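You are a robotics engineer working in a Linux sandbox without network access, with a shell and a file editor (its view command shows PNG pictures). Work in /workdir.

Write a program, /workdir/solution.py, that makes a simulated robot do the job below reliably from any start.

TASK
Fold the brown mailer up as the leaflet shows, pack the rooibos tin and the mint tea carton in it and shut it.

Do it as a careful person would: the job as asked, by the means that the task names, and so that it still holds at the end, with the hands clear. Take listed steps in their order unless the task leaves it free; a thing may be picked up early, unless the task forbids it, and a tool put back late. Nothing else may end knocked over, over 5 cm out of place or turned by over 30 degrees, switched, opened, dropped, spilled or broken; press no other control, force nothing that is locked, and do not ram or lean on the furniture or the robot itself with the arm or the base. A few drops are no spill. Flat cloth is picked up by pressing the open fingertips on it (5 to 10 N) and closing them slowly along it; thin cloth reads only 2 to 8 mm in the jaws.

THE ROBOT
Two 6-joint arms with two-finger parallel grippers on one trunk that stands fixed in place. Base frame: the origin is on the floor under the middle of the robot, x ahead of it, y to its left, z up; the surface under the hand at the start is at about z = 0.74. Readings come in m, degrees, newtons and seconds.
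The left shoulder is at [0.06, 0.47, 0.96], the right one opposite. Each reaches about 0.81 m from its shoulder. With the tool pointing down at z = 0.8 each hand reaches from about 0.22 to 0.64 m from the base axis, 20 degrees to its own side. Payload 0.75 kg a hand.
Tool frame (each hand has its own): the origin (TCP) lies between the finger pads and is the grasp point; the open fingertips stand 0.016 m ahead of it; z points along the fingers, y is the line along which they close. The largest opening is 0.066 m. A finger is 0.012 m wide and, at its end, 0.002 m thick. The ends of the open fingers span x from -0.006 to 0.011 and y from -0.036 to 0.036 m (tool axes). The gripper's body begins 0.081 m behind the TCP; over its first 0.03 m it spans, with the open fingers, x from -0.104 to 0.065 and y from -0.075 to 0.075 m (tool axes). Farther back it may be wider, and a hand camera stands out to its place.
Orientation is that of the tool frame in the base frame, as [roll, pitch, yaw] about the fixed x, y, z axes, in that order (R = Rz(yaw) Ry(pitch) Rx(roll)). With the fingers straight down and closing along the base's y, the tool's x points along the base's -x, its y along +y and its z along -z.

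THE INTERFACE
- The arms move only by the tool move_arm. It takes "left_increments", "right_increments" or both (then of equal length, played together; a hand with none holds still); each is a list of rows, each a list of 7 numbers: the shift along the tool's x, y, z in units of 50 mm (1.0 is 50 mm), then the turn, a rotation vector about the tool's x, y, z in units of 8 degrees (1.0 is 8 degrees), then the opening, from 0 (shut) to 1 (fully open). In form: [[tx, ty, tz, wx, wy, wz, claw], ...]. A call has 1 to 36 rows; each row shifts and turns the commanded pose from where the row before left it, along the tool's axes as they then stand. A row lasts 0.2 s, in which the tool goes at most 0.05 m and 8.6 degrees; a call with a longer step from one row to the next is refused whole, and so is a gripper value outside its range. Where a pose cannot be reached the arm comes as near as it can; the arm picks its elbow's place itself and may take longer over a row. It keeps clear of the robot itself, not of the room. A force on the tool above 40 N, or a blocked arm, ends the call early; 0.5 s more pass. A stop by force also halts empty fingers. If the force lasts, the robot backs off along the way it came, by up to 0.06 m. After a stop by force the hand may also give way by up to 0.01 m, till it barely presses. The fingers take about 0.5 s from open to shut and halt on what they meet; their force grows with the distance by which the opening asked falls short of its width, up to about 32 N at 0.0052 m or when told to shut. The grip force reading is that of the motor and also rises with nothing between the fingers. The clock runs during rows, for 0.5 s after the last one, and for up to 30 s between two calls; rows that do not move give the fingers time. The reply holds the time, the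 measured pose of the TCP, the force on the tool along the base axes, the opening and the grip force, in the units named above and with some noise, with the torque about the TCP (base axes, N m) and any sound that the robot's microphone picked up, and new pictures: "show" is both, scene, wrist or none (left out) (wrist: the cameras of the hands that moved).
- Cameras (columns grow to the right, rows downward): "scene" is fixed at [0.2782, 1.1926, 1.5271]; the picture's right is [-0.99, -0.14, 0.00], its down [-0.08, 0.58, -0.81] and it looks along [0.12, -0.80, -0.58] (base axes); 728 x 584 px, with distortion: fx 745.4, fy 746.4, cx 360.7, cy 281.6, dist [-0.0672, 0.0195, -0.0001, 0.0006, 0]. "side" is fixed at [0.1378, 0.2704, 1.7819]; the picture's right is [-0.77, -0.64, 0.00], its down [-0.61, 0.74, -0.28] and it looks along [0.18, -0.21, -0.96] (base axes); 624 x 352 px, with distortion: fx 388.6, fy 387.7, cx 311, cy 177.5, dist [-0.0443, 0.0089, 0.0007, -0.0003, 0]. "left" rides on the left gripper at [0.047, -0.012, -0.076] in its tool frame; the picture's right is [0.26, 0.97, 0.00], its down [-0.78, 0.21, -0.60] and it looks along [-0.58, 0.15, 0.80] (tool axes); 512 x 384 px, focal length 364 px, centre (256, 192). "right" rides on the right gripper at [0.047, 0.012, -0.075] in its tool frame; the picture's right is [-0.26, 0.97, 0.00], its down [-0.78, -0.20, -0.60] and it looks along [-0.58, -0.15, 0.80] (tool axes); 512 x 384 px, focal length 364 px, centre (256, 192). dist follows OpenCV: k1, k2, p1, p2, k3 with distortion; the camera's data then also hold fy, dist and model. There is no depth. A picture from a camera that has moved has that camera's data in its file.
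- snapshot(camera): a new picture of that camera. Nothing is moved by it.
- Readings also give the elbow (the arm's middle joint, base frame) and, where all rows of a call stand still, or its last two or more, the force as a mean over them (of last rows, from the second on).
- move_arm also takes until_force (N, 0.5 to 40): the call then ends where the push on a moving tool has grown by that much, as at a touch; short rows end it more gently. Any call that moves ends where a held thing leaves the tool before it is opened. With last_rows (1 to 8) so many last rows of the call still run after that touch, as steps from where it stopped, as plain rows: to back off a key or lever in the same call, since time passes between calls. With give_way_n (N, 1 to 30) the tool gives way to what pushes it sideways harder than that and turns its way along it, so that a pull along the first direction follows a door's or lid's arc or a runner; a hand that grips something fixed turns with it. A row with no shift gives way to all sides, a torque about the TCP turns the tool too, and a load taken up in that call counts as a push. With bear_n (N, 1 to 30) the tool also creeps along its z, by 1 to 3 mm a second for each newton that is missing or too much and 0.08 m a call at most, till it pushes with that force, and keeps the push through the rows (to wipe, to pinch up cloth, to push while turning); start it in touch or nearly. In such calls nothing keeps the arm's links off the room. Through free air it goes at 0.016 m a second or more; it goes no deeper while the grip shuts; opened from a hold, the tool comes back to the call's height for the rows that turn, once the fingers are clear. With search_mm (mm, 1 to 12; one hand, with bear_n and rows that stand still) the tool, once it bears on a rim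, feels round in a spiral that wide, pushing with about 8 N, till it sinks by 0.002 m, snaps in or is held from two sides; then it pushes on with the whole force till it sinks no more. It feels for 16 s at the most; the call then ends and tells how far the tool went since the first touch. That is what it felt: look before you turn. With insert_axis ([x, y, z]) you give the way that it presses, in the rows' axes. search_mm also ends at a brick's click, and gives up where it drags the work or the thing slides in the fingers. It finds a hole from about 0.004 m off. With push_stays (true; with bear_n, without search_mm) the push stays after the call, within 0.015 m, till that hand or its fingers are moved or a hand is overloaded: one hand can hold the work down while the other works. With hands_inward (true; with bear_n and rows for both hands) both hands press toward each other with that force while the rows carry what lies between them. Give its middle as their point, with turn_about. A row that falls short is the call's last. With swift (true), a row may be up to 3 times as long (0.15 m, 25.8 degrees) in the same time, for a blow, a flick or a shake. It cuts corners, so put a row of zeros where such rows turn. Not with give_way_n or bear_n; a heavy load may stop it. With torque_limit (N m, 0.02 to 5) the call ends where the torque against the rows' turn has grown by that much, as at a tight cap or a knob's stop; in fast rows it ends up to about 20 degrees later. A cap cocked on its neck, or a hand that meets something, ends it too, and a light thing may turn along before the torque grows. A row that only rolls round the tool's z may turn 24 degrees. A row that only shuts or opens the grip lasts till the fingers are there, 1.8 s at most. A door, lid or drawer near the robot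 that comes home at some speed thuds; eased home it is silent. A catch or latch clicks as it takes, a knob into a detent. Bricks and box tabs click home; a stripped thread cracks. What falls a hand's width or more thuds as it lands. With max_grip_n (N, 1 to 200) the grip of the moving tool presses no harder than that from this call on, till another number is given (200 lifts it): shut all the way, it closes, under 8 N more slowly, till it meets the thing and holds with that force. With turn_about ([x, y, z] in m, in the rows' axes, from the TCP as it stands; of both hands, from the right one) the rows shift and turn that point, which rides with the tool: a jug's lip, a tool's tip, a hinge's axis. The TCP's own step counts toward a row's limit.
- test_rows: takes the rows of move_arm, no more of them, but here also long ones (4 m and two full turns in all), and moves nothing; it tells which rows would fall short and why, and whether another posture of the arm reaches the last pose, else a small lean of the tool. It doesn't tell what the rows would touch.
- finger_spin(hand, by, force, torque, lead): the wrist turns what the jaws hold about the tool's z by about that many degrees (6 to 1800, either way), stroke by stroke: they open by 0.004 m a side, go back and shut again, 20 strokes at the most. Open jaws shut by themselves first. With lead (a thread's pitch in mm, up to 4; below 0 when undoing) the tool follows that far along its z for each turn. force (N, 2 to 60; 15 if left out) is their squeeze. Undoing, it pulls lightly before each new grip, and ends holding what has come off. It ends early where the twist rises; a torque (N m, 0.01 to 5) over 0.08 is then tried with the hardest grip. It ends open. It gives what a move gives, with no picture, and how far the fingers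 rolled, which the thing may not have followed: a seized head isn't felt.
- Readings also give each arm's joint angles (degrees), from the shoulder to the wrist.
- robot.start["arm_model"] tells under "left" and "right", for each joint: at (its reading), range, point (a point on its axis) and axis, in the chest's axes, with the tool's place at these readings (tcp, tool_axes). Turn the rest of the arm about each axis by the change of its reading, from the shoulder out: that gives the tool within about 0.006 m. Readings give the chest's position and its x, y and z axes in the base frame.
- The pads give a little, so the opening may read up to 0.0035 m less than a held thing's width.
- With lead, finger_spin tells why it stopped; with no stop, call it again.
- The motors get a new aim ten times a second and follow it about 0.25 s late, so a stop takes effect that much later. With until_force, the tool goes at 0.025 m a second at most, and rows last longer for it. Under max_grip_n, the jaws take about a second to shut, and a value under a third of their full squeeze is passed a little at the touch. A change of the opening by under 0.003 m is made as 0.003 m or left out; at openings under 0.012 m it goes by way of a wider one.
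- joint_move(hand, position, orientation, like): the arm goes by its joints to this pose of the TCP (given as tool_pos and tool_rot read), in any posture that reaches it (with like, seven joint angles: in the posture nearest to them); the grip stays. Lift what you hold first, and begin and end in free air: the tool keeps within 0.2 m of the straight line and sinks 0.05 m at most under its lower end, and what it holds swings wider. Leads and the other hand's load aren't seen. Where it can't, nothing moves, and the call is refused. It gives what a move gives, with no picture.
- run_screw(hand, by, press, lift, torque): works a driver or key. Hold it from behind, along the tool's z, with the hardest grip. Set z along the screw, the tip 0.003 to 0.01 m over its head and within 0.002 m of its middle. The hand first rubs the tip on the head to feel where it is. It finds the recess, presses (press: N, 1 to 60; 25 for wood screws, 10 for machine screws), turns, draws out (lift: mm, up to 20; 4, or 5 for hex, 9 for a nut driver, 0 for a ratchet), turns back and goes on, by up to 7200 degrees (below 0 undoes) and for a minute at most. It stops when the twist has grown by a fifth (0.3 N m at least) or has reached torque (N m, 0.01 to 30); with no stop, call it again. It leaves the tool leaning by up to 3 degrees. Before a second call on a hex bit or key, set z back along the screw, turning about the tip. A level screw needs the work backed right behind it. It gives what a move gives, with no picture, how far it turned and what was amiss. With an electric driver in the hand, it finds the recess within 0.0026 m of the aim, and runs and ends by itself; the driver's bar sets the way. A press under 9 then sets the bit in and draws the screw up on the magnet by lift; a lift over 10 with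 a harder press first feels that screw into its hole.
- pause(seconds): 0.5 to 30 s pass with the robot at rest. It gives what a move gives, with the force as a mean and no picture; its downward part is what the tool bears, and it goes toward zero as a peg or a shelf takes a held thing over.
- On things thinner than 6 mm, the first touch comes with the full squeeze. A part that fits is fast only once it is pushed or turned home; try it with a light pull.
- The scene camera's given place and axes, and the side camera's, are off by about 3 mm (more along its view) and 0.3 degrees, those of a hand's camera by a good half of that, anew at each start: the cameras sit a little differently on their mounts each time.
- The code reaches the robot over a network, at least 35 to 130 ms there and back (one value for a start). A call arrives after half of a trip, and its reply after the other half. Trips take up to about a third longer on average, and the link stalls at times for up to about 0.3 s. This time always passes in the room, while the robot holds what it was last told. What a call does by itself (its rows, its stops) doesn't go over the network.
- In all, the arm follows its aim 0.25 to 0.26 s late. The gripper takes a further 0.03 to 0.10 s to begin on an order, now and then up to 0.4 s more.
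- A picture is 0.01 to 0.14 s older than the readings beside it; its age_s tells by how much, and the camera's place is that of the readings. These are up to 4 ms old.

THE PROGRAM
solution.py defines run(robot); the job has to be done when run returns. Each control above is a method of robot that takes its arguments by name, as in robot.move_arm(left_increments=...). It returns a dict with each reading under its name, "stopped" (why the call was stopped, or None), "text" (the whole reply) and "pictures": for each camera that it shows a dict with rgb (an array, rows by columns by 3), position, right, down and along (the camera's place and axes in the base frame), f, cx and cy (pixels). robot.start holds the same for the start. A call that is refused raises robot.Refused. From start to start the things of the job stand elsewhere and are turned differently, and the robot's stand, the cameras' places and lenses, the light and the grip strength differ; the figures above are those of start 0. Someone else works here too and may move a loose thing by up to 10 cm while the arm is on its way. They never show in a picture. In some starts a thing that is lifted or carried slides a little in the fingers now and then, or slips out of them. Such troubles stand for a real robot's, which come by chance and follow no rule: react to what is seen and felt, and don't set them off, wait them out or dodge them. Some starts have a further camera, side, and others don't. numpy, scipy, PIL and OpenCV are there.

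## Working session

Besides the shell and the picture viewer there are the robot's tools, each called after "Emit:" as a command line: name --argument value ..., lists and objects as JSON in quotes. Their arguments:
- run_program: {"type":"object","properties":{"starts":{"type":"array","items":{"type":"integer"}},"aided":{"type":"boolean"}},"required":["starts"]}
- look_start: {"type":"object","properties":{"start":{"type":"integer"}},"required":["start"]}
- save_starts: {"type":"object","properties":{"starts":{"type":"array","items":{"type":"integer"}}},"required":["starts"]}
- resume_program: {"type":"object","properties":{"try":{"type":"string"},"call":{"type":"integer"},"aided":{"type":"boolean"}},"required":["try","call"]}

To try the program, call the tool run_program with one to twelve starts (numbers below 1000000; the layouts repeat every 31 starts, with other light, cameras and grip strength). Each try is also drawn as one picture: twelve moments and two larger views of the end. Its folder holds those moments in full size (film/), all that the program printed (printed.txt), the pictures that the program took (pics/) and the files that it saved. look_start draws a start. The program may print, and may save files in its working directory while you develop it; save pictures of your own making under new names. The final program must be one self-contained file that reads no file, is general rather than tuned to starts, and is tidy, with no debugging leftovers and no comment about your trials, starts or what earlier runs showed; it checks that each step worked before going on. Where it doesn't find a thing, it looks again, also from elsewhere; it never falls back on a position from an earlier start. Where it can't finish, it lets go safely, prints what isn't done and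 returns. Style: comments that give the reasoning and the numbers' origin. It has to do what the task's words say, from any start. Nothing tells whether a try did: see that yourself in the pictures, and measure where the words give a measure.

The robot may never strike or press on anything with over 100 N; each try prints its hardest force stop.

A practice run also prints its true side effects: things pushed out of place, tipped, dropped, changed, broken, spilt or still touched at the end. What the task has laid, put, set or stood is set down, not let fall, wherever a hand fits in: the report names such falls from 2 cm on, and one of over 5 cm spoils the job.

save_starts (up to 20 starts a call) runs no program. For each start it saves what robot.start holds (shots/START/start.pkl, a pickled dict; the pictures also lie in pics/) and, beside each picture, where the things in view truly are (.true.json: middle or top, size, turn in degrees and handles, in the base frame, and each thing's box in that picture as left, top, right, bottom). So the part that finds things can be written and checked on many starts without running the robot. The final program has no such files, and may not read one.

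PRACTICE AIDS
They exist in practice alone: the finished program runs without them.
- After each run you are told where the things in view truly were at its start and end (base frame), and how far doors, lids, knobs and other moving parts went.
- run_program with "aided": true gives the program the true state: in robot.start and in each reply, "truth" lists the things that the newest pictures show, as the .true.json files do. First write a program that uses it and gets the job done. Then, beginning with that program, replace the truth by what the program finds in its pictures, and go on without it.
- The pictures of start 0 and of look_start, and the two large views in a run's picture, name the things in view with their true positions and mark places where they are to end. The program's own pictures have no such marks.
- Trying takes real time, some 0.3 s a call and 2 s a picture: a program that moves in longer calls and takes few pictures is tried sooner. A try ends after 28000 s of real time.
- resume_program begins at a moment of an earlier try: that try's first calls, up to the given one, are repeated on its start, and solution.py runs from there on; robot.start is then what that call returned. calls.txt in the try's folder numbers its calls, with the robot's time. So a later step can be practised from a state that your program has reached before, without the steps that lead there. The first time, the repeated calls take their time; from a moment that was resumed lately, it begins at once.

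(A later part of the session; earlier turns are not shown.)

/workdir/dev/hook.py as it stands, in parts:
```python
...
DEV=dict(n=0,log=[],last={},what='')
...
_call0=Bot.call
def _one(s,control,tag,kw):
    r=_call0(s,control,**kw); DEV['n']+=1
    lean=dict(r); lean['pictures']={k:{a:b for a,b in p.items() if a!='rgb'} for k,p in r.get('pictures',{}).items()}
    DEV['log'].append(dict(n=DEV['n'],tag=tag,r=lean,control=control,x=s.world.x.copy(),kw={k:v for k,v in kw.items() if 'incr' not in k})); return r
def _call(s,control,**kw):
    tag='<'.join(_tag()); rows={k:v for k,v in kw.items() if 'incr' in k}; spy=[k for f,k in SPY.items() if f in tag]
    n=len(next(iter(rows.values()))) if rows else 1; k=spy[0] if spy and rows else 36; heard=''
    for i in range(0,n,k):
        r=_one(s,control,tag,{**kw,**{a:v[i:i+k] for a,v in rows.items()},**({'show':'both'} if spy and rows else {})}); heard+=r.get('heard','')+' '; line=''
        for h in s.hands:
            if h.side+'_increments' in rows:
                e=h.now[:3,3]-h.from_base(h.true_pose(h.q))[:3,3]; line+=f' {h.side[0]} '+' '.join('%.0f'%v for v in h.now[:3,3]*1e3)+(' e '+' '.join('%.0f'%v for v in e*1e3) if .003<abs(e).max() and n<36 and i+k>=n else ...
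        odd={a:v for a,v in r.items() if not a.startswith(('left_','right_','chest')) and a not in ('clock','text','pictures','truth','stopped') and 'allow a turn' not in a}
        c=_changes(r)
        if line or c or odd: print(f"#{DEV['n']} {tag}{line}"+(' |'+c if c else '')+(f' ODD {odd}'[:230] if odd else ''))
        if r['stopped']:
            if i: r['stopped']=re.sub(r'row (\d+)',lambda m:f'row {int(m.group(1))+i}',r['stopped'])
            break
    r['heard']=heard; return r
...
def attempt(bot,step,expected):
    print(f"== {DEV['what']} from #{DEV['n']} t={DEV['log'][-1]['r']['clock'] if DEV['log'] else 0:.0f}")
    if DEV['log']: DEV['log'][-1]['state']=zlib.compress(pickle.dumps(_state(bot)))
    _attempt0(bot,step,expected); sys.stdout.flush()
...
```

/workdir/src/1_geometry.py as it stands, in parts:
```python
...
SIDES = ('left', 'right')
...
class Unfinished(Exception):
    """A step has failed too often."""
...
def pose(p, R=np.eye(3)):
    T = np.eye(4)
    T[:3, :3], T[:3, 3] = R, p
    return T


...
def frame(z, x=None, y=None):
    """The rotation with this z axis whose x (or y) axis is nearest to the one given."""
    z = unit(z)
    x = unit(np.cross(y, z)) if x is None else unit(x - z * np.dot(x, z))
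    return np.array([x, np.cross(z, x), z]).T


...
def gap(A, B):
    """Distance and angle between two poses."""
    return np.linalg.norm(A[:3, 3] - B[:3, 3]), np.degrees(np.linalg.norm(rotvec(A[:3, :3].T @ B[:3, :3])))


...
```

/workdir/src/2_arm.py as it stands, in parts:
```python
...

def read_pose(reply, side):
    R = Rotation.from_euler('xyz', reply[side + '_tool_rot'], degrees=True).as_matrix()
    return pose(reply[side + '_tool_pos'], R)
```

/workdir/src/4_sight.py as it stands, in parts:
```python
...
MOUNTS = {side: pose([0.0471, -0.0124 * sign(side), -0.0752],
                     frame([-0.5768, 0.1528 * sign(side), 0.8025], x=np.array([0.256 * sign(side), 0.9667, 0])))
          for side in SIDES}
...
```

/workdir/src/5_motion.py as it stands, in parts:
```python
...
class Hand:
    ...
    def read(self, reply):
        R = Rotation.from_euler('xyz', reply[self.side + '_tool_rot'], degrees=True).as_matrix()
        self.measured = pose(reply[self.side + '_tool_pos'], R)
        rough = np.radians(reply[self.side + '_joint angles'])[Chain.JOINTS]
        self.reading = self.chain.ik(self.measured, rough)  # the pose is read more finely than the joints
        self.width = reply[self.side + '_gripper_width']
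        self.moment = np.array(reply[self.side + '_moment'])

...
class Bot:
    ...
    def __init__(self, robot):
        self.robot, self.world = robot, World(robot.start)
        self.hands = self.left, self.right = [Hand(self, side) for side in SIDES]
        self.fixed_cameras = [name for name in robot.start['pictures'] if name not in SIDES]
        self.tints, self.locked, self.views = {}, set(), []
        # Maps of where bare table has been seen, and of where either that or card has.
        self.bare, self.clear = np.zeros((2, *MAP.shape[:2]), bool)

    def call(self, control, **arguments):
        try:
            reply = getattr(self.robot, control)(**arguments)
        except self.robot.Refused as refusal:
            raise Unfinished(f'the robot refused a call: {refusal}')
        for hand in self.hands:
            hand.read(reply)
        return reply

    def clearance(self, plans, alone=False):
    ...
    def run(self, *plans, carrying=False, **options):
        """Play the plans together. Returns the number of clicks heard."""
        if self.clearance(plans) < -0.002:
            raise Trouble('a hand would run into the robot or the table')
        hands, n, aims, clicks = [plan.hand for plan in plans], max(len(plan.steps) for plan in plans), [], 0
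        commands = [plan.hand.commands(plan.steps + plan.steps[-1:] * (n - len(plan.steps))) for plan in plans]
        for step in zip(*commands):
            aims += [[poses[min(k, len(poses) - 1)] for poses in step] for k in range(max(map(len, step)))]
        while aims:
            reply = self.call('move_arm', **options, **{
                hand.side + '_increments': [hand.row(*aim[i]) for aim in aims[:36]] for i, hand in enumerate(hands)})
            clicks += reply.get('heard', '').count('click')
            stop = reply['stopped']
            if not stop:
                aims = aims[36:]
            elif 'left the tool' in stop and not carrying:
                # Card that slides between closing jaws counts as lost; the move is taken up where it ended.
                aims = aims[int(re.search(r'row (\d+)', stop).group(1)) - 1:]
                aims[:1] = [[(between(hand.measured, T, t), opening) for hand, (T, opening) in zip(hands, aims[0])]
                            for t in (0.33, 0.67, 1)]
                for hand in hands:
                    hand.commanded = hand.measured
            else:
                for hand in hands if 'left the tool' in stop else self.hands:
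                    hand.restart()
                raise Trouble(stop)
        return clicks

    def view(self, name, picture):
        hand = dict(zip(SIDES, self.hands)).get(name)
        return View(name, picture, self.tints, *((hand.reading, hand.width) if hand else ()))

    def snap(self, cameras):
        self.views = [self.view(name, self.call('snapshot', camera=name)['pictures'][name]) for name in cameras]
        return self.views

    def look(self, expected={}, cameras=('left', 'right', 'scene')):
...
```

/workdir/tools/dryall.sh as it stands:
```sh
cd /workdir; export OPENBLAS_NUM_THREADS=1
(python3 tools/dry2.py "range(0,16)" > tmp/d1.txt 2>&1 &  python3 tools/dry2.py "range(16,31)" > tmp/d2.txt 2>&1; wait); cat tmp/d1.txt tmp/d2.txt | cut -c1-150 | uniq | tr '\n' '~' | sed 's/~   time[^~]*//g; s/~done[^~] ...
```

```bash
cd /workdir; cat src/6_fold.py
```

```text
# ---------------------------------------------------------------------------------------------------
# Folding the tray
#
# A crease springs back to about 0.6 of the angle that it was held at, so a wall has to be bent to nearly
# 150 degrees to stand upright. A crease is also stiff beside the mailer's weight (2.2 N m a radian for
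# each metre of its length), so one hand holds the floor down while the other one folds.
# ---------------------------------------------------------------------------------------------------

# Where the mailer's middle lies ahead of the robot: flat, it just fits between the table's edge and the
# leaflet; the front wall and its ears need room for a hand between them and the robot; the lid is shut
# with a hand behind the back wall, which has to be in reach.
FLAT_X, FRONT_X, EARS_X, TRAY_X = 0.31, 0.45, 0.405, 0.37
WALL_STIFFNESS = 0.42  # N m a radian


def on_floor(x, y, R):
    return at([x, y, THICK], R, TIP)


HOLD = on_floor(-0.012, 0.02, tilt(0, 0, 180))


def placed(bot, x):
    T = bot.world.mailer()
    return abs(T[0, 3] - x) < 0.008 and abs(T[1, 3]) < 0.012 and gap(T, on_table(x, 0))[1] < 3.5


def sliding_grip(hand, goal):
    """Where the hand presses to slide the mailer, and the poses that then take the mailer to the goal.

    On the flat blank it tries the outer wall and then the back ear, since the blank may lie far aside or
    with a corner at the robot's plate. Once a wall is up it goes farther out, clear of the ears.
    """
    flat = hand.angle('back') < 10
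    way = sided(hand.side, inv(hand.world.mailer()) @ goal)
    for x, y in ((0, 0.13), (0.02, 0.2), (0.085, 0.12), (0.15, 0.07)) if flat else ((0, 0.2), (0.015, 0.2)):
        T = on_floor(x, y, tilt(-90, 15 if flat else 8, -90))
        try:
            if hand.bot.clearance([hand.plan().swing(shifted(T, z=0.07), OPEN).line(T, way @ T)], alone=True) > 0.012:
                return T, way
        except Trouble:
            pass
    raise Trouble(f'the {hand.side} hand cannot get at the mailer')


def slide(bot, x):
    """Press on both side flaps and slide the mailer until it lies square, x ahead of the robot."""
    goal = on_table(x, 0)
    for _ in range(4):
        if placed(bot, x):
            return
        before = bot.world.mailer()
        bot.run(*(hand.plan().swing(shifted(sliding_grip(hand, goal)[0], z=0.07), OPEN).stay(2) for hand in bot.hands))
        bot.look()
        if gap(before, bot.world.mailer())[0] > 0.02:
            continue
        grips = [sliding_grip(hand, goal) for hand in bot.hands]
        bot.run(*(hand.plan().press(T, 9) for hand, (T, _) in zip(bot.hands, grips)))
        n, plans = int(max(gap(T, way @ T)[0] for T, way in grips) / 0.012) + 1, []
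        for hand, (T, way) in zip(bot.hands, grips):
            # Card drags on the table with 0.4 of the force that presses it.
            push = 9 * (0.4 * unit((way @ T - T)[:3, 3]) - Z)
            path = [between(np.eye(4), way, (k + 1) / n) @ T for k in range(n)]
            plans.append(hand.plan().line(*path, push=push).relax().by(z=0.03))
        bot.run(*plans)
        bot.world.expect_mailer(goal, 0.005)
        bot.watch()
    raise Trouble('the mailer does not slide into place')


def come(hand, T, opening):
    """From the side to just over a place on the mailer's floor, passing over the walls."""
    return hand.plan().swing(shifted(T, y=0.1, z=0.1), opening).line(shifted(T, z=0.085), shifted(T, z=0.03))


def leave(hand):
    return hand.plan().relax().by(z=0.075).by(y=0.1, z=0.025).retire()


def hold(hand, T, force):
    """Press with both open fingertips. If only one bears, the torque shows it, and the hand is rolled level."""
    hand.plan().press(T, force).run()
    for _ in range(2):
        torque = hand.measured[:3, 0] @ hand.moment
        if abs(torque) < 0.4:
            break
        plan = hand.plan()
        plan.line(plan.end @ pose(TIP, turn(X, sign(hand.side) * torque / 0.8)) @ pose(-TIP)).stay(1).run()


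def pry_pose(x, y, z, finger):
    """The outer finger's inner face at a point. The hand leans so that its other finger clears the card."""
    return at([x, y, z], tilt(-90, 8, 90 - 90 * finger), pad(finger))


def pry(hand, x, y, finger, radius, top):
    """Lift the cut edge at (x, y) of a flap that lies flat, so that it stays up by some 15 mm.

    No finger fits under flat card. But a finger that is pushed against the edge with 7 N grips it by
    friction and takes it up along its arc. The hand first slides in on the table to feel for the edge.
    """
    plan = hand.plan().line(pry_pose(x, y + 0.006, 0.006, finger), opening=OPEN, push=NO_FORCE, step=0.006)
    plan.line(pry_pose(x, y + 0.006, 0, finger), push=-4 * Z, step=0.006).stay(1)
    plan.line(pry_pose(x, y - 0.004, 0, finger), push=-4 * Z - 7 * Y, step=0.003).stay(2).run()
    T = pry_pose(x, apply(hand.now, pad(finger))[1] - 0.001, 0, finger)
    plan = hand.plan().line(T, push=-Z - 7 * Y)
    for angle in (1, 4, *range(9, top + 1, 6)):
        c, s = cs(angle)
        plan.line(shifted(T, y=radius * (c - 1), z=radius * s), push=-7 * (c * Y + s * Z) + 1.5 * (c * Z - s * Y))
    plan.stay(10).by(y=0.012, push=NO_FORCE).by(y=0.023).run()


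def lid_grip(angle, opening, y=0.079, slant=25, pitch=0, height=0.084, off=0.0):
    """From the side, the lower finger behind the lid's corner just above the back wall.

    slant turns the hand in the lid's plane, and pitch turns it out of that plane, away from the table.
    """
    M = panel('lid', back=angle)
    up, out, normal = M[:3, :3].T
    (cg, sg), (cp, sp) = cs(slant), cs(pitch)
    R = frame(-cp * (cg * out + sg * up) - sp * normal, y=cp * normal - sp * out)
    return at(apply(M, [WALL + height, y, -THICK / 2 - off]), R, pad(-1, opening))


def check_grip(hand, least, most, what):
    if not least < hand.width < most:
        raise Trouble(f'the {hand.side} hand has not got hold of {what} (opening {hand.width * 1e3:.1f} mm)')


def grasp_lid(hand):
    """Take the standing lid by its faces. The lower finger keeps its place while the jaws close."""
    angle = hand.angle('back')
    T = lid_grip(angle, 0.04, off=0.012)
    plan = hand.plan().swing(backed(T, 0.08), 0.04).line(T, step=0.015)
    for opening in (0.03, 0.02, 0.012):
        plan.line(lid_grip(angle, opening, off=opening / 2 - 0.006), opening=opening)
    plan.line(lid_grip(angle, THICK), opening=0).stay(2).run()
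    check_grip(hand, 0.0008, 0.006, 'the lid')


# The finger's way under the lid as the back wall rises: angle, opening, y, slant, pitch, height.
UNDER_LID = np.array([(0, 0.066, 0.102, 0, 35, 0.086), (15, 0.066, 0.087, 15, 33, 0.084),
                      (30, 0.05, 0.08, 22, 24, 0.084), (45, 0.03, 0.079, 25, 14, 0.084),
                      (60, 0.016, 0.079, 25, 6, 0.084), (80, 0.014, 0.079, 25, 0, 0.084)])


def lift_wing(hand):
    """Pry up a wing of the flat lid: it opens a way under the lid's corner."""
    T = on_floor(0.17, 0.03, tilt(-90, 12, 90))
    hand.bot.run(hand.plan().swing(pry_pose(0.186, WING_EDGE + 0.005, 0.03, 1), OPEN),
                 hand.other.plan().swing(shifted(T, z=0.05), 0))
    hand.other.plan().press(T, 20).run()
    pry(hand, 0.186, WING_EDGE, 1, WING_EDGE - WING, 52)
    hand.bot.run(hand.plan().by(-0.04, 0.04, 0.05), hand.other.plan().relax().by(-0.02, 0.02, 0.06))


def lift_back(hand):
    """Go under the lid's corner, raise the back wall with it, and shut the jaws on it."""
    way = lambda angle: [np.interp(angle, UNDER_LID[:, 0], column) for column in UNDER_LID.T]
    first = max(hand.angle('back') - 8, 0)
    if first:
        T = lid_grip(*way(first))
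        plan = hand.plan().swing(shifted(T, y=0.07, z=0.04), OPEN).line(shifted(T, y=0.06, z=0.01)).line(T, step=0.008)
    else:
        T = lid_grip(0, OPEN, 0.165, 0, 35, 0.095, -0.008)
        plan = hand.plan().swing(shifted(T, -0.02, 0.03, 0.08), OPEN).line(T, step=0.015)
        plan.line(lid_grip(0, OPEN, 0.125, 0, 35, 0.09, -0.005), lid_grip(0, OPEN, 0.102, 0, 35, 0.086, -0.005), step=0.008)
    for angle in np.arange(first + 3, 82, 3):
        push = panel('back', back=angle)[:3, 2] * np.interp(angle, [0, 20, 40, 80], [0, 1.8, 1.8, 3.5])
        plan.line(lid_grip(*way(angle)), opening=way(angle)[1], push=push, step=0.008)
    plan.line(lid_grip(84, 0.014), push=back_force(84) * X).line(lid_grip(84, THICK), opening=0).stay(2).run()
    check_grip(hand, 0.0008, 0.006, 'the lid')


def back_force(angle):
    """The force on the lid that bends the back wall. Past upright, a push down the wall is added that
    makes the whole force vertical, so that the mailer needs no other hold and does not slide."""
    c, s = cs(angle)
    across = WALL_STIFFNESS * np.radians(0.45 * angle) / 0.084
    return across * np.array([-s, 0, c]) - min(12, across * s / max(-c, 1e-3)) * np.array([c, 0, s])


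def back_wall(hand):
    bot, holder = hand.bot, hand.other
    slide(bot, FLAT_X)
    if hand.angle('back') < 12 and hand.angle('wing') < 18:
        lift_wing(hand)
        bot.watch({hand.hinge('wing'): 28})
        if hand.angle('wing') < 18:
            raise Trouble('the wing has not come up')
    T = on_floor(-0.01, 0, tilt(0, 0, 180))
    come(holder, T, OPEN).press(T, 20).run()
    if hand.angle('back') < 60:
        lift_back(hand)
    else:
        grasp_lid(hand)
    grip = lambda a: lid_grip(a, THICK, slant=np.interp(a, [110, 146], [25, 28]),
                              pitch=np.interp(a, [110, 130, 146], [0, -8, -18]))
    hand.plan().line(grip(86), push=back_force(86)).run()
    holder.plan().relax().by(z=0.03).by(-0.01, 0.22, 0.05).retire().run()
    plan = hand.plan()
    for angle in (*range(90, 131, 5), 134, 138, 142, 145, 147):
        plan.line(grip(angle), push=back_force(angle))
    plan.stay(90)  # the crease yields for some 15 s
    for angle in range(140, 89, -10):
        plan.line(grip(angle), push=back_force(angle) * max(0.3, (angle - 88) / 58))
    plan.relax().stay(2, 0.04).back(0.08).run()


def shelf(angle):
    """The lower open finger under the front wall, 48 mm from its crease."""
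    R = turn(X, -np.interp(angle, [40, 100], [0, 20])) @ tilt(0, np.interp(angle, [20, 100], [54, 50]), 90)
    return at(apply(panel('front', front=angle), [-WALL - 0.048, 0.07, -THICK / 2]), R, pad(-np.sign(R[0, 1])))


def before_front(hand, angle):
    T = shifted(shelf(angle), x=-0.026)
    return hand.plan().swing(shifted(T, 0.01, 0.03, 0.06), OPEN).line(T)


def push_front(hand, angles, wait):
    """Push the front wall over through the angles, wait, let it spring back and take the hand away."""
    def force(angle):
        c, s = cs(angle)
        across = WALL_STIFFNESS * np.radians(max(0.45 * angle, 15)) / 0.048
        return across * (np.array([s, 0, c]) + np.interp(angle, [70, 125], [0, 0.35]) * np.array([c, 0, -s]))

    plan, rest = hand.plan(), 0.6 * angles[-1]
    for angle in angles:
        plan.line(shelf(angle), push=force(angle))
    plan.stay(wait)
    for share in (0.8, 0.6, 0.4, 0.2, 0, -0.2):
        angle = rest + share * (angles[-1] - rest)
        plan.line(shelf(angle), push=force(angle) * max(share, 0))
    plan.by(x=-0.015, z=0.02).by(y=0.04, z=0.06).run()
    leave(hand.other).run()


def lift_front(hand):
    """The front wall is too stiff to pry. So the other hand tips the whole mailer back by its lid, which
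    lifts the front edge by 25 mm, and sets that edge down on a finger."""
    bot, holder = hand.bot, hand.other
    slide(bot, FRONT_X)
    before_front(hand, 6).run()
    grasp_lid(holder)
    holder.plan().line(*(lid_grip(a, THICK) for a in np.linspace(hand.angle('back'), 63, 6)[1:])).stay(1).run()
    hand.plan().line(shelf(6), step=0.008).run()
    holder.plan().line(*(lid_grip(a, THICK) for a in (66, 69, 72, 76, 80))).stay(2, 0.04).back(0.09).retire().run()
    T = on_floor(-0.008, 0.042, tilt(0, 4, 180))
    come(holder, T, OPEN).press(T, 20).run()
    push_front(hand, range(14, 79, 8), 5)


def front_wall(hand):
    bot, holder = hand.bot, hand.other
    slide(bot, FRONT_X)
    # The hold is as far back as it can be, since the wall comes over to within 10 mm of the middle.
    T, first = on_floor(0.0355, 0.042, tilt(0, 18.5, 180)), max(hand.angle('front') - 16, 8)
    come(holder, T, OPEN).press(T, 20).run()
    before_front(hand, first).line(shelf(first), step=0.008).run()
    push_front(hand, [*np.arange(first, 125, 8), 130, 136, 142, 147], 90)


def pinch(plan, place, inside):
    """Squeeze a flap flat against its wall for 3 s, which leaves it at about 98 degrees, and let go.

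    place(inside, opening) is the pose with the pushing finger so far inside the wall (both in mm).
    """
    for t in np.linspace(1, 0, 8)[1:]:
        plan.line(place(inside * t, 50 * t), opening=0.05 * t)
    plan.stay(15).run()
    return plan.hand.plan().line(place(36, 60), opening=0.06, step=0.002)


# The way of the finger that sweeps an ear in, and the hand's slope: out from the ear's crease, inside the
# wall, height (mm), degrees. It starts low and far out; else the wall tips and the ear jams on the side flap.
EAR_SWEEP = np.array([(72, -28, 20, 40), (41, -26, 15, 40), (43, -3, 15, 40), (41, 13, 16, 40),
                      (32, 27, 19, 37), (18, 37, 28, 30), (2, 40, 36, 24), (-14, 38, 37, 23)])


def fold_ear(hand, wall):
    """One finger sweeps the ear round while the other passes behind the wall; then they pinch both."""
    def place(out, inside, z, slope, opening=50):
        lean = z / np.tan(np.radians(np.interp(out, [18, 41], [89, hand.angle(wall)])))
        x = WALL + (lean - inside + opening / 2) / 1e3
        return at([x if wall == 'back' else -x, EAR + out / 1e3, z / 1e3],
                  tilt(-90, 90 - (slope if wall == 'back' else 40), -90), TIP)

    way, (out, inside, z, slope) = [place(*p) for p in EAR_SWEEP], EAR_SWEEP[-1]
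    plan = hand.plan().swing(shifted(way[0], y=0.02, z=0.03), 0.05).line(*way[:2], step=0.015).line(*way[2:], step=0.006)
    plan = pinch(plan, lambda inside, opening: place(out, inside, z, slope, opening), inside)
    plan.line(place(10, 36, z, slope, 60), place(70, 36, z + 10, slope + 8, 60), step=0.015).run()


def ears(hand):
    slide(hand.bot, EARS_X)
    come(hand.other, HOLD, OPEN).run()
    hold(hand.other, HOLD, 24)
    for wall in ('front', 'back'):
        if hand.angle(wall + ' ear') < 80:
            fold_ear(hand, wall)
    hand.bot.run(hand.plan().retire(), leave(hand.other))


# Shut fingertips under the side flap's free edge: angle of the outer wall, and of the inner wall to it.
UNDER_SIDE = np.array([(0, 20, -100), (15, 33, -100), (30, 43, -105)])
# Then they push it up and over: the same two angles, distance from the free edge (mm), the hand's lean.
RAISE_SIDE = np.array([(30, 43, 20, 52), (48, 47, 28, 60), (68, 47, 37, 70), (88, 47, 45, 78), (91, 70, 48, 80)])
# The fingers' sides press the ridge down on the ears' edges, which bends the upper of its two creases; left
# to itself, the lower one would take all the bend. Place (mm) and force (N), each inward and down.
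RIDGE = [(83, 71.5, 3, 6), (82, 71, 6, 10), (80, 70, 8, 14), (79, 68, 6, 18)]
# The open jaws come over the side, and one finger rolls the inner wall in: its y and z (mm), the hand's
# lean and pitch, the opening (mm).
CAGE = np.array([(134, 98, 28, 14, 66), (90, 92, 26, 16, 66), (70, 78, 24, 21, 66), (64, 64, 20, 27, 66),
                 (58, 61, 17, 31, 46), (57, 46, 15, 35, 46), (69, 35, 10, 38, 32)])


def under_side(outer, bend, yaw):
    c, s = cs(max(outer + bend, 65))
    edge = apply(panel('inner', outer=outer, top=bend / 3, inner=bend * 2 / 3), [-0.005, INNER_EDGE, 0])
    R = turn(X, -45) @ tilt(0, 0, yaw)
    return at(edge + 0.0052 * np.array([0, s, -c]) - 0.017 * np.array([0, c, s]), R, TIP)


def raise_side(outer, bend, distance, lean):
    R, (c, s) = tilt(-90, lean, -90), cs(max(outer + bend, 110 - lean))
    edge = apply(panel('inner', outer=outer, top=bend / 4, inner=bend * 3 / 4), [-0.01, INNER_EDGE, 0])
    normal = np.array([0, s, -c])
    off = THICK / 2 + TIP_HALF_WIDTH * abs(normal @ R[:, 0])
    return at(edge - distance / 1e3 * np.array([0, c, s]) + off * normal, R, TIP)


def cage(y, z, lean, pitch, opening):
    R = turn(X, -lean) @ tilt(0, pitch, 180 + np.interp(z, [78, 98], [0, 22]))
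    return at([0.03, y / 1e3, z / 1e3], R, pad(1, opening / 1e3))


def side_lift(hand):
    """The height of the side flap's free edge."""
    return apply(hand.world.panels()[hand.hinge('inner')], [0, sign(hand.side) * INNER_EDGE, 0])[2] - TABLE


def stand_side(hand):
    """Pry the side flap up, stand the outer wall against the ears and crease the ridge over them."""
    for _ in range(3):
        if side_lift(hand) > 0.012:
            break
        hand.plan().swing(pry_pose(-0.012, INNER_EDGE + 0.005, 0.03, -1), OPEN).run()
        pry(hand, -0.012, INNER_EDGE, -1, INNER_EDGE - TOP, 57)
        hand.bot.look({hand.hinge('inner'): 14, hand.hinge('top'): 5}, SIDES)
    if side_lift(hand) < 0.012:
        raise Trouble('the side flap has not come up')
    T = under_side(*UNDER_SIDE[0])
    plan = hand.plan().swing(shifted(T, y=0.04, z=0.05), 0)
    plan.line(shifted(T, y=0.025, z=0.004), shifted(T, y=0.008), T, step=0.008)
    plan.line(*(under_side(*blend(UNDER_SIDE, t)) for t in quarters(0, 2)), step=0.008)
    for t in quarters(0, 4):
        plan.line(raise_side(*blend(RAISE_SIDE, t)), opening=0.062 if t > 1 else 0, step=0.008)
    for y, z, inward, down in RIDGE:
        plan.line(at([-0.01, y / 1e3, z / 1e3], tilt(-90, 80, -90), TIP + TIP_HALF_WIDTH * X),
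                  push=-inward * Y - down * Z).stay(6)
    plan.stay(15).relax().by(y=0.01, z=0.02, step=0.012).by(y=0.04, z=0.015, step=0.012).by(y=0.045, step=0.012).run()


def roll_side(hand):
    """Roll the inner wall down inside the ears and click its two tabs into the floor's slots."""
    T = cage(*CAGE[0])
    plan = hand.plan().swing(shifted(T, y=0.03, z=0.01), OPEN).line(T, step=0.01)
    for t in quarters(0, len(CAGE) - 1):
        key = blend(CAGE, t)
        plan.line(cage(*key), opening=key[4] / 1e3, step=0.008)
    clicks = plan.line(cage(76, 33, 6, 38, 30)).stay(6, 0).run()
    # The tabs may stand on the floor and keep the three layers (9 mm) from closing; a pull frees them.
    shut = lambda lean: cage(90, 33, lean, 38, 9)
    for pull in (0, 8, 14):
        clicks += hand.plan().line(shut(3), push=pull * Z).stay(3).run()
        if hand.width < 0.0105:
            break
    check_grip(hand, 0.005, 0.0125, 'the folded side')
    clicks += hand.plan().line(shut(3), push=-10 * Z).run()
    hand.other.plan().relax().by(y=0.005, z=0.02).by(y=0.025, z=0.06).by(y=0.09, z=0.03).run()
    # Rolling the pinch inward shears the layers, and that drives the inner wall down.
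    for lean in range(-3, -22, -3):
        clicks += hand.plan().line(shut(lean)).stay(2).run()
        if clicks >= 2:
            break
    clicks += hand.plan().line(shut(lean - 9), spin=3).stay(2).run()
    hand.plan().relax().stay(4, 0.035).back(0.06).by(y=0.06, z=0.035).run()
    return clicks


def side_wall(hand):
    bot = hand.bot
    if max(abs(h.angle('outer')) for h in bot.hands) < 15:
        slide(bot, TRAY_X)
    T = on_floor(-0.005, 0.042, tilt(-90, 14, 180))
    come(hand.other, T, 0).press(T, 22).run()
    if hand.angle('outer') < 30:
        stand_side(hand)
    if roll_side(hand) >= 2:
        square = [hand.hinge(name) for name in ('outer', 'top', 'inner', 'front ear', 'back ear')]
        bot.world.expect(dict.fromkeys(square, 90), 0.5)
        bot.locked.update(square)
```

```bash
cd /workdir; cat src/7_pack.py src/8_job.py
```

```text
# ---------------------------------------------------------------------------------------------------
# Moving the tin and the carton
# ---------------------------------------------------------------------------------------------------

# The jaws across a thing's width, their ends 5 mm over its underside. The lean keeps the camera off the lid.
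GRASP = at([0, 0, 0.005], tilt(0, 12, 180), TIP)
# From here the hand's camera has the whole thing in view.
INSPECT = shifted(GRASP, x=0.03, z=0.09)
HALF_TURN = pose([0, 0, 0], turn(Z, 180))
# Each thing goes on its own side of the tray, with room for a finger between them.
PACKED = pose([0.002, 0.032, THICK])
# Where a hand goes to look for a thing that no camera has seen (base frame).
LOOKOUTS = [pose([x, y, TABLE + 0.2], tilt(0, 0, yaw)) for x, y, yaw in
            ((0.3, 0.3, 0), (0.42, 0.3, 180), (0.3, 0.45, 0), (0.42, 0.45, 180), (0.36, 0.3, 90), (0.36, 0.3, -90))]
# The parts of the table that the mailer or a low part of a hand passes over: x from, x to, greatest |y|.
WORK_AREA = [(0.17, 0.61, 0.17), (0.22, 0.555, 0.255), (0.32, 0.49, 0.29), (0.32, 0.41, 0.37)]


class Thing:
    """The tin or the carton, the hand that moves it, and where it was last seen (base frame)."""

    def __init__(self, name, bot):
        self.name, self.bot, self.pose, self.hand = name, bot, None, None
        self.width = GOODS[name][1]

    def sight(self, views, floor=TABLE):
        """The best fit in these views, or None. A hand's camera is nearer and counts for more."""
        fits = [(overlap + 0.2 * (view.name in SIDES), T) for view in views
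                for overlap, T in [self.bot.world.find_goods(view, self.name, floor)] if overlap > 0.45]
        return max(fits, key=lambda fit: fit[0])[1] if fits else None

    def seek(self):
        bot = self.bot
        for T in [None] + LOOKOUTS:
            if T is not None:
                bot.run(*(hand.plan().swing(hand.from_base(sided(hand.side, T)), OPEN).stay(2) for hand in bot.hands))
            self.pose = self.sight(bot.snap([*bot.fixed_cameras, *SIDES]))
            if self.pose is not None:
                return
        raise Unfinished(f'the {self.name} is nowhere to be seen')

    def handle(self, T):
        """The thing's pose as its hand sees it, turned end for end if that is the easier way to take it."""
        hand, ways = self.hand, []
        for way in (hand.from_base(T), hand.from_base(T) @ HALF_TURN):
            try:
                plan = hand.plan().swing(way @ INSPECT, OPEN).line(way @ GRASP)
            except Trouble:
                continue
            room = min(self.room_to_plate(way), self.bot.room_to_card(hand, plan.q, OPEN, standing=True), 0.03)
            clear = self.bot.clear[cells(apply(hand.to_base(way @ GRASP), hand_points(hand.side, OPEN)))].mean()
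            ways.append((room + 0.03 * clear + 1e-4 * hand.chain.room(plan.q), way))
        if not ways:
            raise Trouble(f'the {self.name} is out of reach')
        return max(ways, key=lambda way: way[0])[1]

    def room_to_plate(self, T):
        return distance_to_plate(apply(self.hand.to_base(T @ GRASP), hand_points(self.hand.side, OPEN)))

    def draw_out(self):
        """A thing too near the robot's plate for the jaws is slid 45 mm away, with a fingertip on it."""
        hand = self.hand
        T = at(self.pose[:3, 3] + GOODS_HEIGHT * Z, tilt(180, 15, 0), TIP)
        plan = hand.plan().swing(hand.from_base(shifted(T, z=0.07)), 0).press(hand.from_base(T), 6)
        plan.line(hand.from_base(shifted(T, x=0.045)), step=0.008).relax().by(z=0.07).run()
        self.pose = shifted(self.pose, x=0.045)

    def locate(self):
        """Bring the hand over the thing and look, until the thing is where the hand expects it."""
        hand = self.hand
        for _ in range(5):
            if self.pose is None:
                self.seek()
            T = self.handle(self.pose)
            hand.plan().swing(shifted(T @ INSPECT, z=0.02), OPEN).line(T @ INSPECT).stay(2).run()
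            self.pose = self.sight(self.bot.snap([hand.side]))
            if self.pose is not None:
                seen = min((hand.from_base(self.pose) @ half for half in (np.eye(4), HALF_TURN)), key=lambda S: gap(S, T)[1])
                if gap(seen, T)[0] < 0.015 and gap(seen, T)[1] < 20:
                    return seen
        raise Trouble(f'the {self.name} is not seen clearly')

    def take(self):
        """Grip the thing with 15 N, which does not dent the carton. Returns the pose that it was taken at."""
        hand, T = self.hand, self.locate()
        if self.room_to_plate(T) < 0.01:
            self.draw_out()
            T = self.locate()
        T = T @ GRASP
        hand.plan().line(shifted(T, z=0.035)).line(T, step=0.008).stay(1).run()
        hand.plan().stay(7, 0).run(max_grip_n=15)
        check_grip(hand, self.width - 0.005, self.width + 0.003, 'the ' + self.name)
        return T

    def carry(self, plan):
        self.pose = None
        plan.run(carrying=True)
        check_grip(self.hand, self.width - 0.005, self.width + 0.003, 'the ' + self.name)

    def set_down(self, T):
        hand = self.hand
        self.carry(hand.plan().line(shifted(T, z=0.012), step=0.012).line(T, push=-3 * Z, step=0.004))
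        hand.plan().relax().stay(4, self.width + 0.007).run(max_grip_n=200)
        self.pose = hand.to_base(T @ inv(GRASP))
        hand.plan().line(shifted(T, z=0.03)).run()

    def move(self, route, goal):
        """Take the thing along the route to the goal. If that fails with it in the hand, it is put back."""
        hand, origin = self.hand, self.take()
        try:
            self.carry(route(hand.plan(), origin))
            self.set_down(goal)
        except Trouble:
            if hand.width > self.width - 0.005 and hand.opening == 0:
                hand.plan().relax().line(shifted(hand.plan().end, z=0.1 - hand.now[2, 3])).swing(shifted(origin, z=0.08)).run()
                self.set_down(origin)
            raise


def footprint(T, margin):
    """The map's cells under a thing, and those within the margin of it."""
    local = apply(inv(T), np.dstack([MAP, np.full(MAP.shape[:2], TABLE)]))
    return (abs(local[..., :2]) < np.max(list(GOODS.values()), 0) / 2 + margin).all(2)


def needed_area(bot):
    """The work area, and the blank's way to it while it is flat."""
    area = np.zeros(MAP.shape[:2], np.uint8)
    for first, last, half_width in WORK_AREA:
        area[(MAP[..., 0] > first) & (MAP[..., 0] < last) & (abs(MAP[..., 1]) < half_width)] = 1
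    if bot.world.angle('back') < 10:
        for t in np.linspace(0, 1, 20):
            T = between(bot.world.mailer(), on_table(FLAT_X, 0), t)
            for outline in OUTLINES.values():
                paint(area, (apply(T, outline * 1.04)[:, :2] - MAP_CORNER)[:, ::-1] / CELL)
    return area > 0


def in_the_way(thing):
    return thing.pose is None or (needed_area(thing.bot) & footprint(thing.pose, 0.003)).any()


def park(thing):
    """Put a thing that lies in the way on the nearest bare part of the table that is not needed."""
    bot, hand = thing.bot, thing.hand
    thing.locate()
    if in_the_way(thing):
        free = (bot.bare | footprint(thing.pose, 0.025)) & ~needed_area(bot)
        free = cv2.erode(np.uint8(free), np.ones((21, 13), np.uint8)) > 0  # 105 x 65 mm
        for x, y in sorted(MAP[free][::3], key=lambda p: np.linalg.norm(p - thing.pose[:2, 3])):
            try:
                goal = thing.handle(on_table(x, y)) @ GRASP
            except Trouble:
                continue
            if thing.room_to_plate(goal @ inv(GRASP)) > 0.02:
                break
        else:
            raise Trouble(f'there is no room to put the {thing.name} aside')
        thing.move(lambda plan, T: plan.line(shifted(T, z=0.035)).swing(shifted(goal, z=0.035)), goal)
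    hand.plan().line(shifted(hand.plan().end, z=0.13 - hand.now[2, 3])).run()


# The way down into the tray and out again, under the lid's lean and over the front wall.
INTO_TRAY = [at([x, y, z], tilt(0, lean, 180), TIP) for x, y, z, lean in
             ((-0.03, 0.14, 0.1, 28), (-0.025, 0, 0.085, 28), (-0.015, 0, 0.045, 19))]


def is_packed(thing):
    """It has to lie within 12 mm of its place, which is all the room that there is."""
    return thing.pose is not None and gap(thing.hand.from_base(thing.pose), PACKED)[0] < 0.012


def pack(thing):
    hand, T = thing.hand, PACKED @ GRASP
    thing.move(lambda plan, origin: plan.line(shifted(origin, z=0.01), shifted(origin, z=0.095))
               .swing(shifted(T, -0.04, 0.23, 0.095))
               .line(shifted(T, -0.035, 0.1, 0.092), shifted(T, -0.012, 0, 0.092), shifted(T, -0.003, 0, 0.06)), T)
    hand.plan().line(shifted(T, -0.012, 0, 0.09)).stay(2).run()
    thing.pose = thing.sight(thing.bot.snap([hand.side]), TABLE + THICK)
    hand.plan().line(INTO_TRAY[0]).run()


# ---------------------------------------------------------------------------------------------------
# Closing
# ---------------------------------------------------------------------------------------------------

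def hold_by_goods(hand):
    """Hold the tray down with a fingertip on each of the two things in it."""
    hand.plan().swing(INTO_TRAY[0], OPEN).line(*INTO_TRAY[1:]).run()
    hold(hand, at([-0.014, 0, THICK + GOODS_HEIGHT], tilt(0, 12, 180), TIP), 16)


def leave_goods(hand):
    return hand.plan().relax().line(*INTO_TRAY[::-1]).retire()


def lid_angle(bot):
    """The lid's angle from upright."""
    return bot.world.angle('back') - 90 + bot.world.angle('lid')


def crease_tuck(hand):
    """Take the tuck flap by its faces, from the side, and turn it over to 110 degrees."""
    def grip(angle):
        M = panel('tuck', back=90, lid=lid_angle(hand.bot), tuck=angle)
        return at(apply(M, [TUCK + 0.032, 0.058, 0]), frame(-Y - 0.2 * M[:3, 0], x=M[:3, 0]), TIP)

    first = hand.angle('tuck')
    hold_by_goods(hand.other)
    hand.plan().swing(backed(grip(first), 0.075), 0.05).line(grip(first), step=0.015).stay(4, 0).run()
    check_grip(hand, 0.0008, 0.006, 'the tuck flap')
    plan = hand.plan().line(*map(grip, np.linspace(first, 110, 15)[1:])).stay(12)
    plan.line(*map(grip, (100, 90, 80, 70, 62))).stay(3, 0.03).back(0.125).run()
    leave_goods(hand.other).run()


# The way of the finger that sweeps a wing in: out from the wing's crease and inside the lid (mm).
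WING_SWEEP = [(75, -26), (43, -24), (44, 0), (42, 19), (33, 31), (18, 39), (2, 41), (-16, 38)]


def fold_wing(hand):
    """Like an ear, at the height where the wing is widest."""
    def place(out, inside, opening=50):
        x = WALL - 0.048 * cs(lid_angle(hand.bot))[1] + (opening / 2 - inside) / 1e3
        return at([x, WING + out / 1e3, 0.113], tilt(-90, 78, -90), TIP)

    way, (out, inside) = [place(*p) for p in WING_SWEEP], WING_SWEEP[-1]
    hold_by_goods(hand.other)
    plan = hand.plan().swing(shifted(way[0], y=0.015, z=0.01), 0.05).line(way[1], step=0.015).line(*way[2:], step=0.006)
    plan = pinch(plan, lambda inside, opening: place(out, inside, opening), inside)
    plan.line(place(10, 36, 60), shifted(place(75, 36, 60), z=0.01), step=0.015).run()
    leave_goods(hand.other).run()


def lean_lid(hand):
    """Crease the lid's hinge by pressing straight down on the tuck's crease; that needs no hold."""
    def place(angle, above=0.0):
        M = panel('tuck', back=90, lid=angle, tuck=hand.angle('tuck') + 4)
        return at(apply(M, [TUCK + 0.006, 0, -THICK / 2 - 0.002]) + above * Z, tilt(0, 16, 180), TIP)

    first = lid_angle(hand.bot)
    plan = hand.plan().swing(shifted(place(first, 0.025), y=0.16), OPEN).line(place(first, 0.014))
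    plan.line(*map(place, np.linspace(first, 40, 8)), push=-3.5 * Z, step=0.008)
    plan.line(*map(place, np.linspace(40, 71, 7)), push=-3 * Z, step=0.008).stay(20)
    for angle, force in ((60, 2), (50, 1), (41, 0)):
        plan.line(place(angle), push=-force * Z, step=0.012)
    plan.line(place(38, 0.02), step=0.012).by(y=0.16, z=0.01).run()


# An open finger behind the back wall, which takes the push that curls the tuck under.
BACKSTOP = at([0.064, 0, 0.038], turn(X, -40) @ tilt(0, -15, 0), TIP)
# Angles of the lid and the tuck that bring the tuck's edge down just inside the front wall.
CLOSING = np.array([(42, 62), (43, 80), (45, 96), (49, 108), (54, 113), (61, 113), (68, 111)], float)


def corner_grip(lid, tuck):
    """The jaws astride the tuck's crease, a finger 30 mm down the tuck and one 20 mm down the lid: pose,
    opening, and the force that holds both creases (0.17 N m at 115 degrees, 0.24 N m at 70)."""
    on_lid, on_tuck = (panel(name, back=90, lid=lid, tuck=tuck) for name in ('lid', 'tuck'))
    p, q = apply(on_tuck, [TUCK + 0.03, 0, -THICK / 2]), apply(on_lid, [TUCK - 0.02, 0, -THICK / 2])
    curl, length = max(0.17 * (tuck - 60) / 55 / 0.03, 0), TUCK - LID
    lower = (np.clip(0.24 * (lid - 35) / 35, 0, 0.26) - curl * (0.03 + length * cs(tuck)[0])) / (length - 0.02)
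    R = frame(np.cross(Y, q - p), x=Y) @ turn(Y, -np.interp(lid + tuck, [104, 150], [15, 5]))
    return at((p + q) / 2 + 0.008 * Y, R, TIP), np.linalg.norm(p - q), curl * on_tuck[:3, 2] + lower * on_lid[:3, 2]


def lid_press(angle, lean):
    return at(apply(panel('lid', back=90, lid=angle), [TUCK - 0.02, 0, -THICK / 2]), tilt(0, lean, -90), pad(1, 0.05))


def shut_lid(hand):
    """Curl the tuck under, steer it in behind the front wall, and press the lid home."""
    bot, backer, way = hand.bot, hand.other, CLOSING.copy()
    way[0] = lid_angle(bot), hand.angle('tuck')
    T, opening, _ = corner_grip(*way[0])
    bot.run(hand.plan().swing(shifted(T, y=0.14, z=0.04), opening).line(shifted(T, z=0.04), shifted(T, z=0.012)),
            backer.plan().swing(shifted(BACKSTOP, 0.025, 0.12, 0.03), OPEN))
    bot.run(hand.plan().line(T, step=0.008),
            backer.plan().line(shifted(BACKSTOP, 0.012, 0.01), BACKSTOP, step=0.01))
    correction = np.zeros(3)
    for i in range(len(way) - 1):
        plan, backing = hand.plan(), backer.plan()
        for t in quarters(i, i + 1):
            T, opening, force = corner_grip(*blend(way, t))
            plan.line(shifted(T, *correction), opening=opening, push=0.7 * force)
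            backing.line(BACKSTOP, push=-np.clip(0.7 * force[0], 1, 4) * X)
        bot.run(plan.stay(1), backing)
        # The arm is soft and the creases' force is known only roughly, so what it lags by is added.
        correction = np.clip(correction + 0.7 * (apply(T, TIP) - apply(hand.now, TIP)) * [1, 0, 1], -0.02, 0.02)
    bot.run(hand.plan().line(lid_press(71, 35), lid_press(74, 20), opening=0.05, push=-3 * Z, step=0.006),
            backer.plan().relax())
    plan = hand.plan()
    for angle, lean, force in ((78, 15, 4), (82, 10, 5), (86, 8, 6), (90, 8, 7), (92, 8, 10)):
        plan.line(lid_press(angle, lean), push=-force * Z, step=0.006)
    plan.stay(15).run()
    bot.run(hand.plan().relax().by(z=0.05, step=0.01).retire(),
            backer.plan().line(shifted(BACKSTOP, 0.012, 0.01), shifted(BACKSTOP, 0.025, 0.12, 0.03)).retire())


# ---------------------------------------------------------------------------------------------------
# The job
# ---------------------------------------------------------------------------------------------------

# Poses that turn every joint a good way while the camera stays on the blank: place, azimuth, lean, yaw.
SURVEY = [pose(p, tilt(*turns)) for p, *turns in (
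    ((-0.04, 0.16, 0.2), 0, 0, -20), ((0.02, 0.17, 0.13), 180, 20, -10), ((-0.04, 0.14, 0.09), 0, 0, 10),
    ((0.02, 0.2, 0.1), -90, 20, -20), ((-0.01, 0.21, 0.13), 0, 0, -75), ((0.08, 0.18, 0.13), 0, 0, -125))]


def survey(bot):
    """Find the blank, and calibrate the cameras and the arms on it. Then find the tin and the carton."""
    world = bot.world
    views = [bot.view(name, picture) for name, picture in bot.robot.start['pictures'].items()]
    fixed = [view for view in views if view.name not in SIDES]
    for view in views:
        if view.name in SIDES:
            world.fit_mount(view)
    world.find_blank(fixed)
    world.look(fixed)
    middle, fitted = on_table(0.33, np.clip(world.mailer()[1, 3], -0.04, 0.04)), []
    for i, T in enumerate(SURVEY):
        bot.run(*(hand.plan().swing(hand.from_base(middle @ sided(hand.side, T)), OPEN).stay(2) for hand in bot.hands))
        if i in (0, len(SURVEY) - 1):
            fixed = bot.snap(bot.fixed_cameras)
            views += fixed
            if not world.look(fixed):  # the arms may have hidden it, or it has been moved
                world.find_blank(fixed)
                world.look(fixed)
        for view in bot.snap(SIDES):
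            views.append(view)
            fitted += [view.name] * world.look([view])
    if min(map(fitted.count, SIDES)) < 3:
        raise Trouble('the blank is not seen clearly')
    for view in views:
        bot.bare |= world.plan(view, view.table) > 0.5
        bot.clear |= world.plan(view, view.table | view.card) > 0.5
    for thing in bot.things:
        thing.pose = thing.sight([view for view in views if view.name not in SIDES])
        if thing.pose is None:
            thing.seek()
    for thing, hand in zip(sorted(bot.things, key=lambda thing: -thing.pose[1, 3]), bot.hands):
        thing.hand = hand


def stages(bot):
    """The leaflet's steps: what is to be done, whether it is, how to do it, and the angles to expect after."""
    world, (left, right) = bot.world, bot.hands
    over = lambda angle, *hinges: lambda: min(map(world.angle, hinges)) > angle
    pair = lambda name: [f'{side} {name}' for side in SIDES]
    yield 'find the mailer', lambda: bot.things[0].hand is not None, lambda: survey(bot), {}
    for thing in bot.things:
        yield f'put the {thing.name} aside', lambda: not in_the_way(thing), lambda: park(thing), {}
    yield 'raise the back wall', over(78, 'back'), lambda: back_wall(left), {
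        'back': 86, 'left wing': 3, **dict.fromkeys(pair('back ear'), -15)}
    yield 'lift the front wall', over(20, 'front'), lambda: lift_front(left), {'front': 42, 'back': 82}
    yield 'raise the front wall', over(78, 'front'), lambda: front_wall(left), {
        'front': 86, **dict.fromkeys(pair('front ear'), -10)}
    for hand in bot.hands:
        both = [hand.hinge('front ear'), hand.hinge('back ear')]
        yield f'fold the {hand.side} ears in', over(80, *both), lambda: ears(hand), dict.fromkeys(both, 98)
    for hand in (right, left):
        yield f'roll the {hand.side} wall in', lambda: hand.hinge('inner') in bot.locked, lambda: side_wall(hand), {}
    for thing in bot.things:
        yield f'pack the {thing.name}', lambda: is_packed(thing), lambda: pack(thing), {}
    yield 'fold the tuck flap', over(45, 'tuck'), lambda: crease_tuck(left), {'tuck': 61}
    for hand in bot.hands:
        wing = hand.hinge('wing')
        yield f'fold the {wing} in', over(88, wing), lambda: fold_wing(hand), {wing: 98}
    yield 'crease the lid', over(32, 'lid'), lambda: lean_lid(left), {'lid': 42, 'tuck': 61}
    yield 'shut the lid', over(82, 'lid', 'tuck'), lambda: shut_lid(left), {'lid': 90, 'tuck': 90}


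def attempt(bot, step, expected):
    try:
        step()
    except Trouble as trouble:
        print('trouble:', trouble)
        bot.withdraw()
    bot.watch(expected)


def run(robot):
    bot = Bot(robot)
    bot.things = [Thing(name, bot) for name in GOODS]
    for what, done, step, expected in stages(bot):
        try:
            for _ in range(4):
                if not done():
                    attempt(bot, step, expected)
            if not done():
                raise Unfinished('it has not held after four tries')
        except (Trouble, Unfinished) as reason:
            print(f'not done, with all that follows it: {what} ({reason})')
            return
    print('done: the mailer is folded, packed and shut')
```

```bash
cd /workdir; cat runs/075_start2/calls.txt; ls runs/075_start2/pics; cat runs/075_start2/pics/002*.json; cat tools/build.py tools/s.sh; cat runs/075_start2/printed.txt
```

```text
1 3.5 s move_arm
2 3.5 s snapshot
000_left.json
000_left.png
000_right.json
000_right.png
000_scene.json
000_scene.png
000_side.json
000_side.png
002_scene.json
002_scene.png
{"position": [0.5843, -0.5138, 1.5723], "right": [0.9358, 0.3526, 0.0], "down": [0.2836, -0.7524, -0.5945], "along": [-0.2097, 0.5563, -0.8041], "f": 506.8, "cx": 360.7, "cy": 281.6, "fy": 507.5, "dist": [-0.0672, 0.0195, -0.0001, 0.0006, 0], "model": "radial", "age_s": 0.044}# build.py [final] [resume=RUN:CALL] [spy=func:rows,...] [until=text] [extra=file]
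import sys,glob,pickle,base64
A=dict((a.split('=',1)+[''])[:2] for a in sys.argv[1:])
src=''.join(open(f).read() for f in sorted(glob.glob('/workdir/src/[1-8]_*.py')))
if 'final' not in A:
    st=arm=None
    if 'resume' in A:
        run,n=A['resume'].split(':'); R=glob.glob(f'/workdir/runs/{run}*')[0]
        st=base64.b64encode([l for l in pickle.load(open(R+'/log.pkl','rb')) if l['n']==int(n)][0]['state']).decode()
        arm=pickle.load(open(f"/workdir/shots/{int(R.split('start')[1].split('_')[0])%31}/start.pkl",'rb'))['arm_model']
    spy={k:int(v) for k,v in (x.split(':') for x in A.get('spy','').split(',') if x)}
    if 'extra' in A: src+='\n'+open(A['extra']).read()
    src+=open('/workdir/dev/hook.py').read()+f"STATE={st!r}\nARM={arm!r}\nSPY={spy!r}\nUNTIL={A.get('until')!r}\n"
compile(src,'solution.py','exec'); open('/workdir/solution.py','w').write(src)
# s.sh RUNPREFIX [grep-pattern] : short summaries
for R in /workdir/runs/$1*; do echo "## $(basename $R)"; grep -E "${2:-^==|trouble|done|EXC|ODD|FAILED|real}" $R/out.txt | cut -c1-${3:-170}; done
```

```bash
cd /workdir; python3 - <<'E'
import re
p='src/5_motion.py'; s=open(p).read()
s=s.replace("""            reply = getattr(self.robot, control)(**arguments)
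        except self.robot.Refused as refusal:
            raise Unfinished(f'the robot refused a call: {refusal}')
        for hand in self.hands:
            hand.read(reply)
        return reply
""","""            return getattr(self.robot, control)(**arguments)
        except self.robot.Refused as refusal:
            raise Unfinished(f'the robot refused a call: {refusal}')
""")
s=s.replace("""            clicks += reply.get('heard', '').count('click')
""","""            for hand in self.hands:
                hand.read(reply)
            clicks += reply.get('heard', '').count('click')
""")
s=s.replace("""        self.views = [self.view(name, self.call('snapshot', camera=name)['pictures'][name]) for name in cameras]
        return self.views
""","""        return [self.view(name, self.call('snapshot', camera=name)['pictures'][name]) for name in cameras]
""")
s=s.replace("self.tints, self.locked, self.views = {}, set(), []","self.tints, self.locked = {}, set()")
open(p,'w').write(s)
p='dev/hook.py'; s=open(p).read()
s=s.replace("""    r=_call0(s,control,**kw); DEV['n']+=1
""","""    r=_call0(s,control,**kw); DEV['n']+=1
    if control!='snapshot':
        for h in s.hands: h.read(r)
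    elif not DEV.get('told'): DEV['told']=1; print('SNAPKEYS',list(r),str(r.get('text'))[:300])
    if control=='snapshot' and kw['camera'] in SIDES:
        p=r['pictures'][kw['camera']]; h=s.hands[SIDES.index(kw['camera'])]; d=gap(h.measured@MOUNTS[h.side],pose(p['position'],frame(p['along'],x=np.array(p['right']))))
        if d[0]>.0004 or d[1]>.1: print('  crept %.1f mm %.2f deg'%(d[0]*1e3,d[1]))
""")
s=s.replace("if r['stopped']:","if r.get('stopped'):").replace("t={DEV['log'][-1]['r']['clock'] if DEV['log'] else 0:.0f}","t={max([l['r'].get('clock',0) for l in DEV['log'][-6:]]+[0]):.0f}")
open(p,'w').write(s)
p='src/2_arm.py'; s=open(p).read()
s=s[:s.index("def read_pose")].rstrip()+"\n\n"
open(p,'w').write(s)
E
grep -n "snapshot" tools/dry2.py | head; python3 tools/build.py && sh tools/dryall.sh | grep -v OK | head
```

```text
(no output)
```

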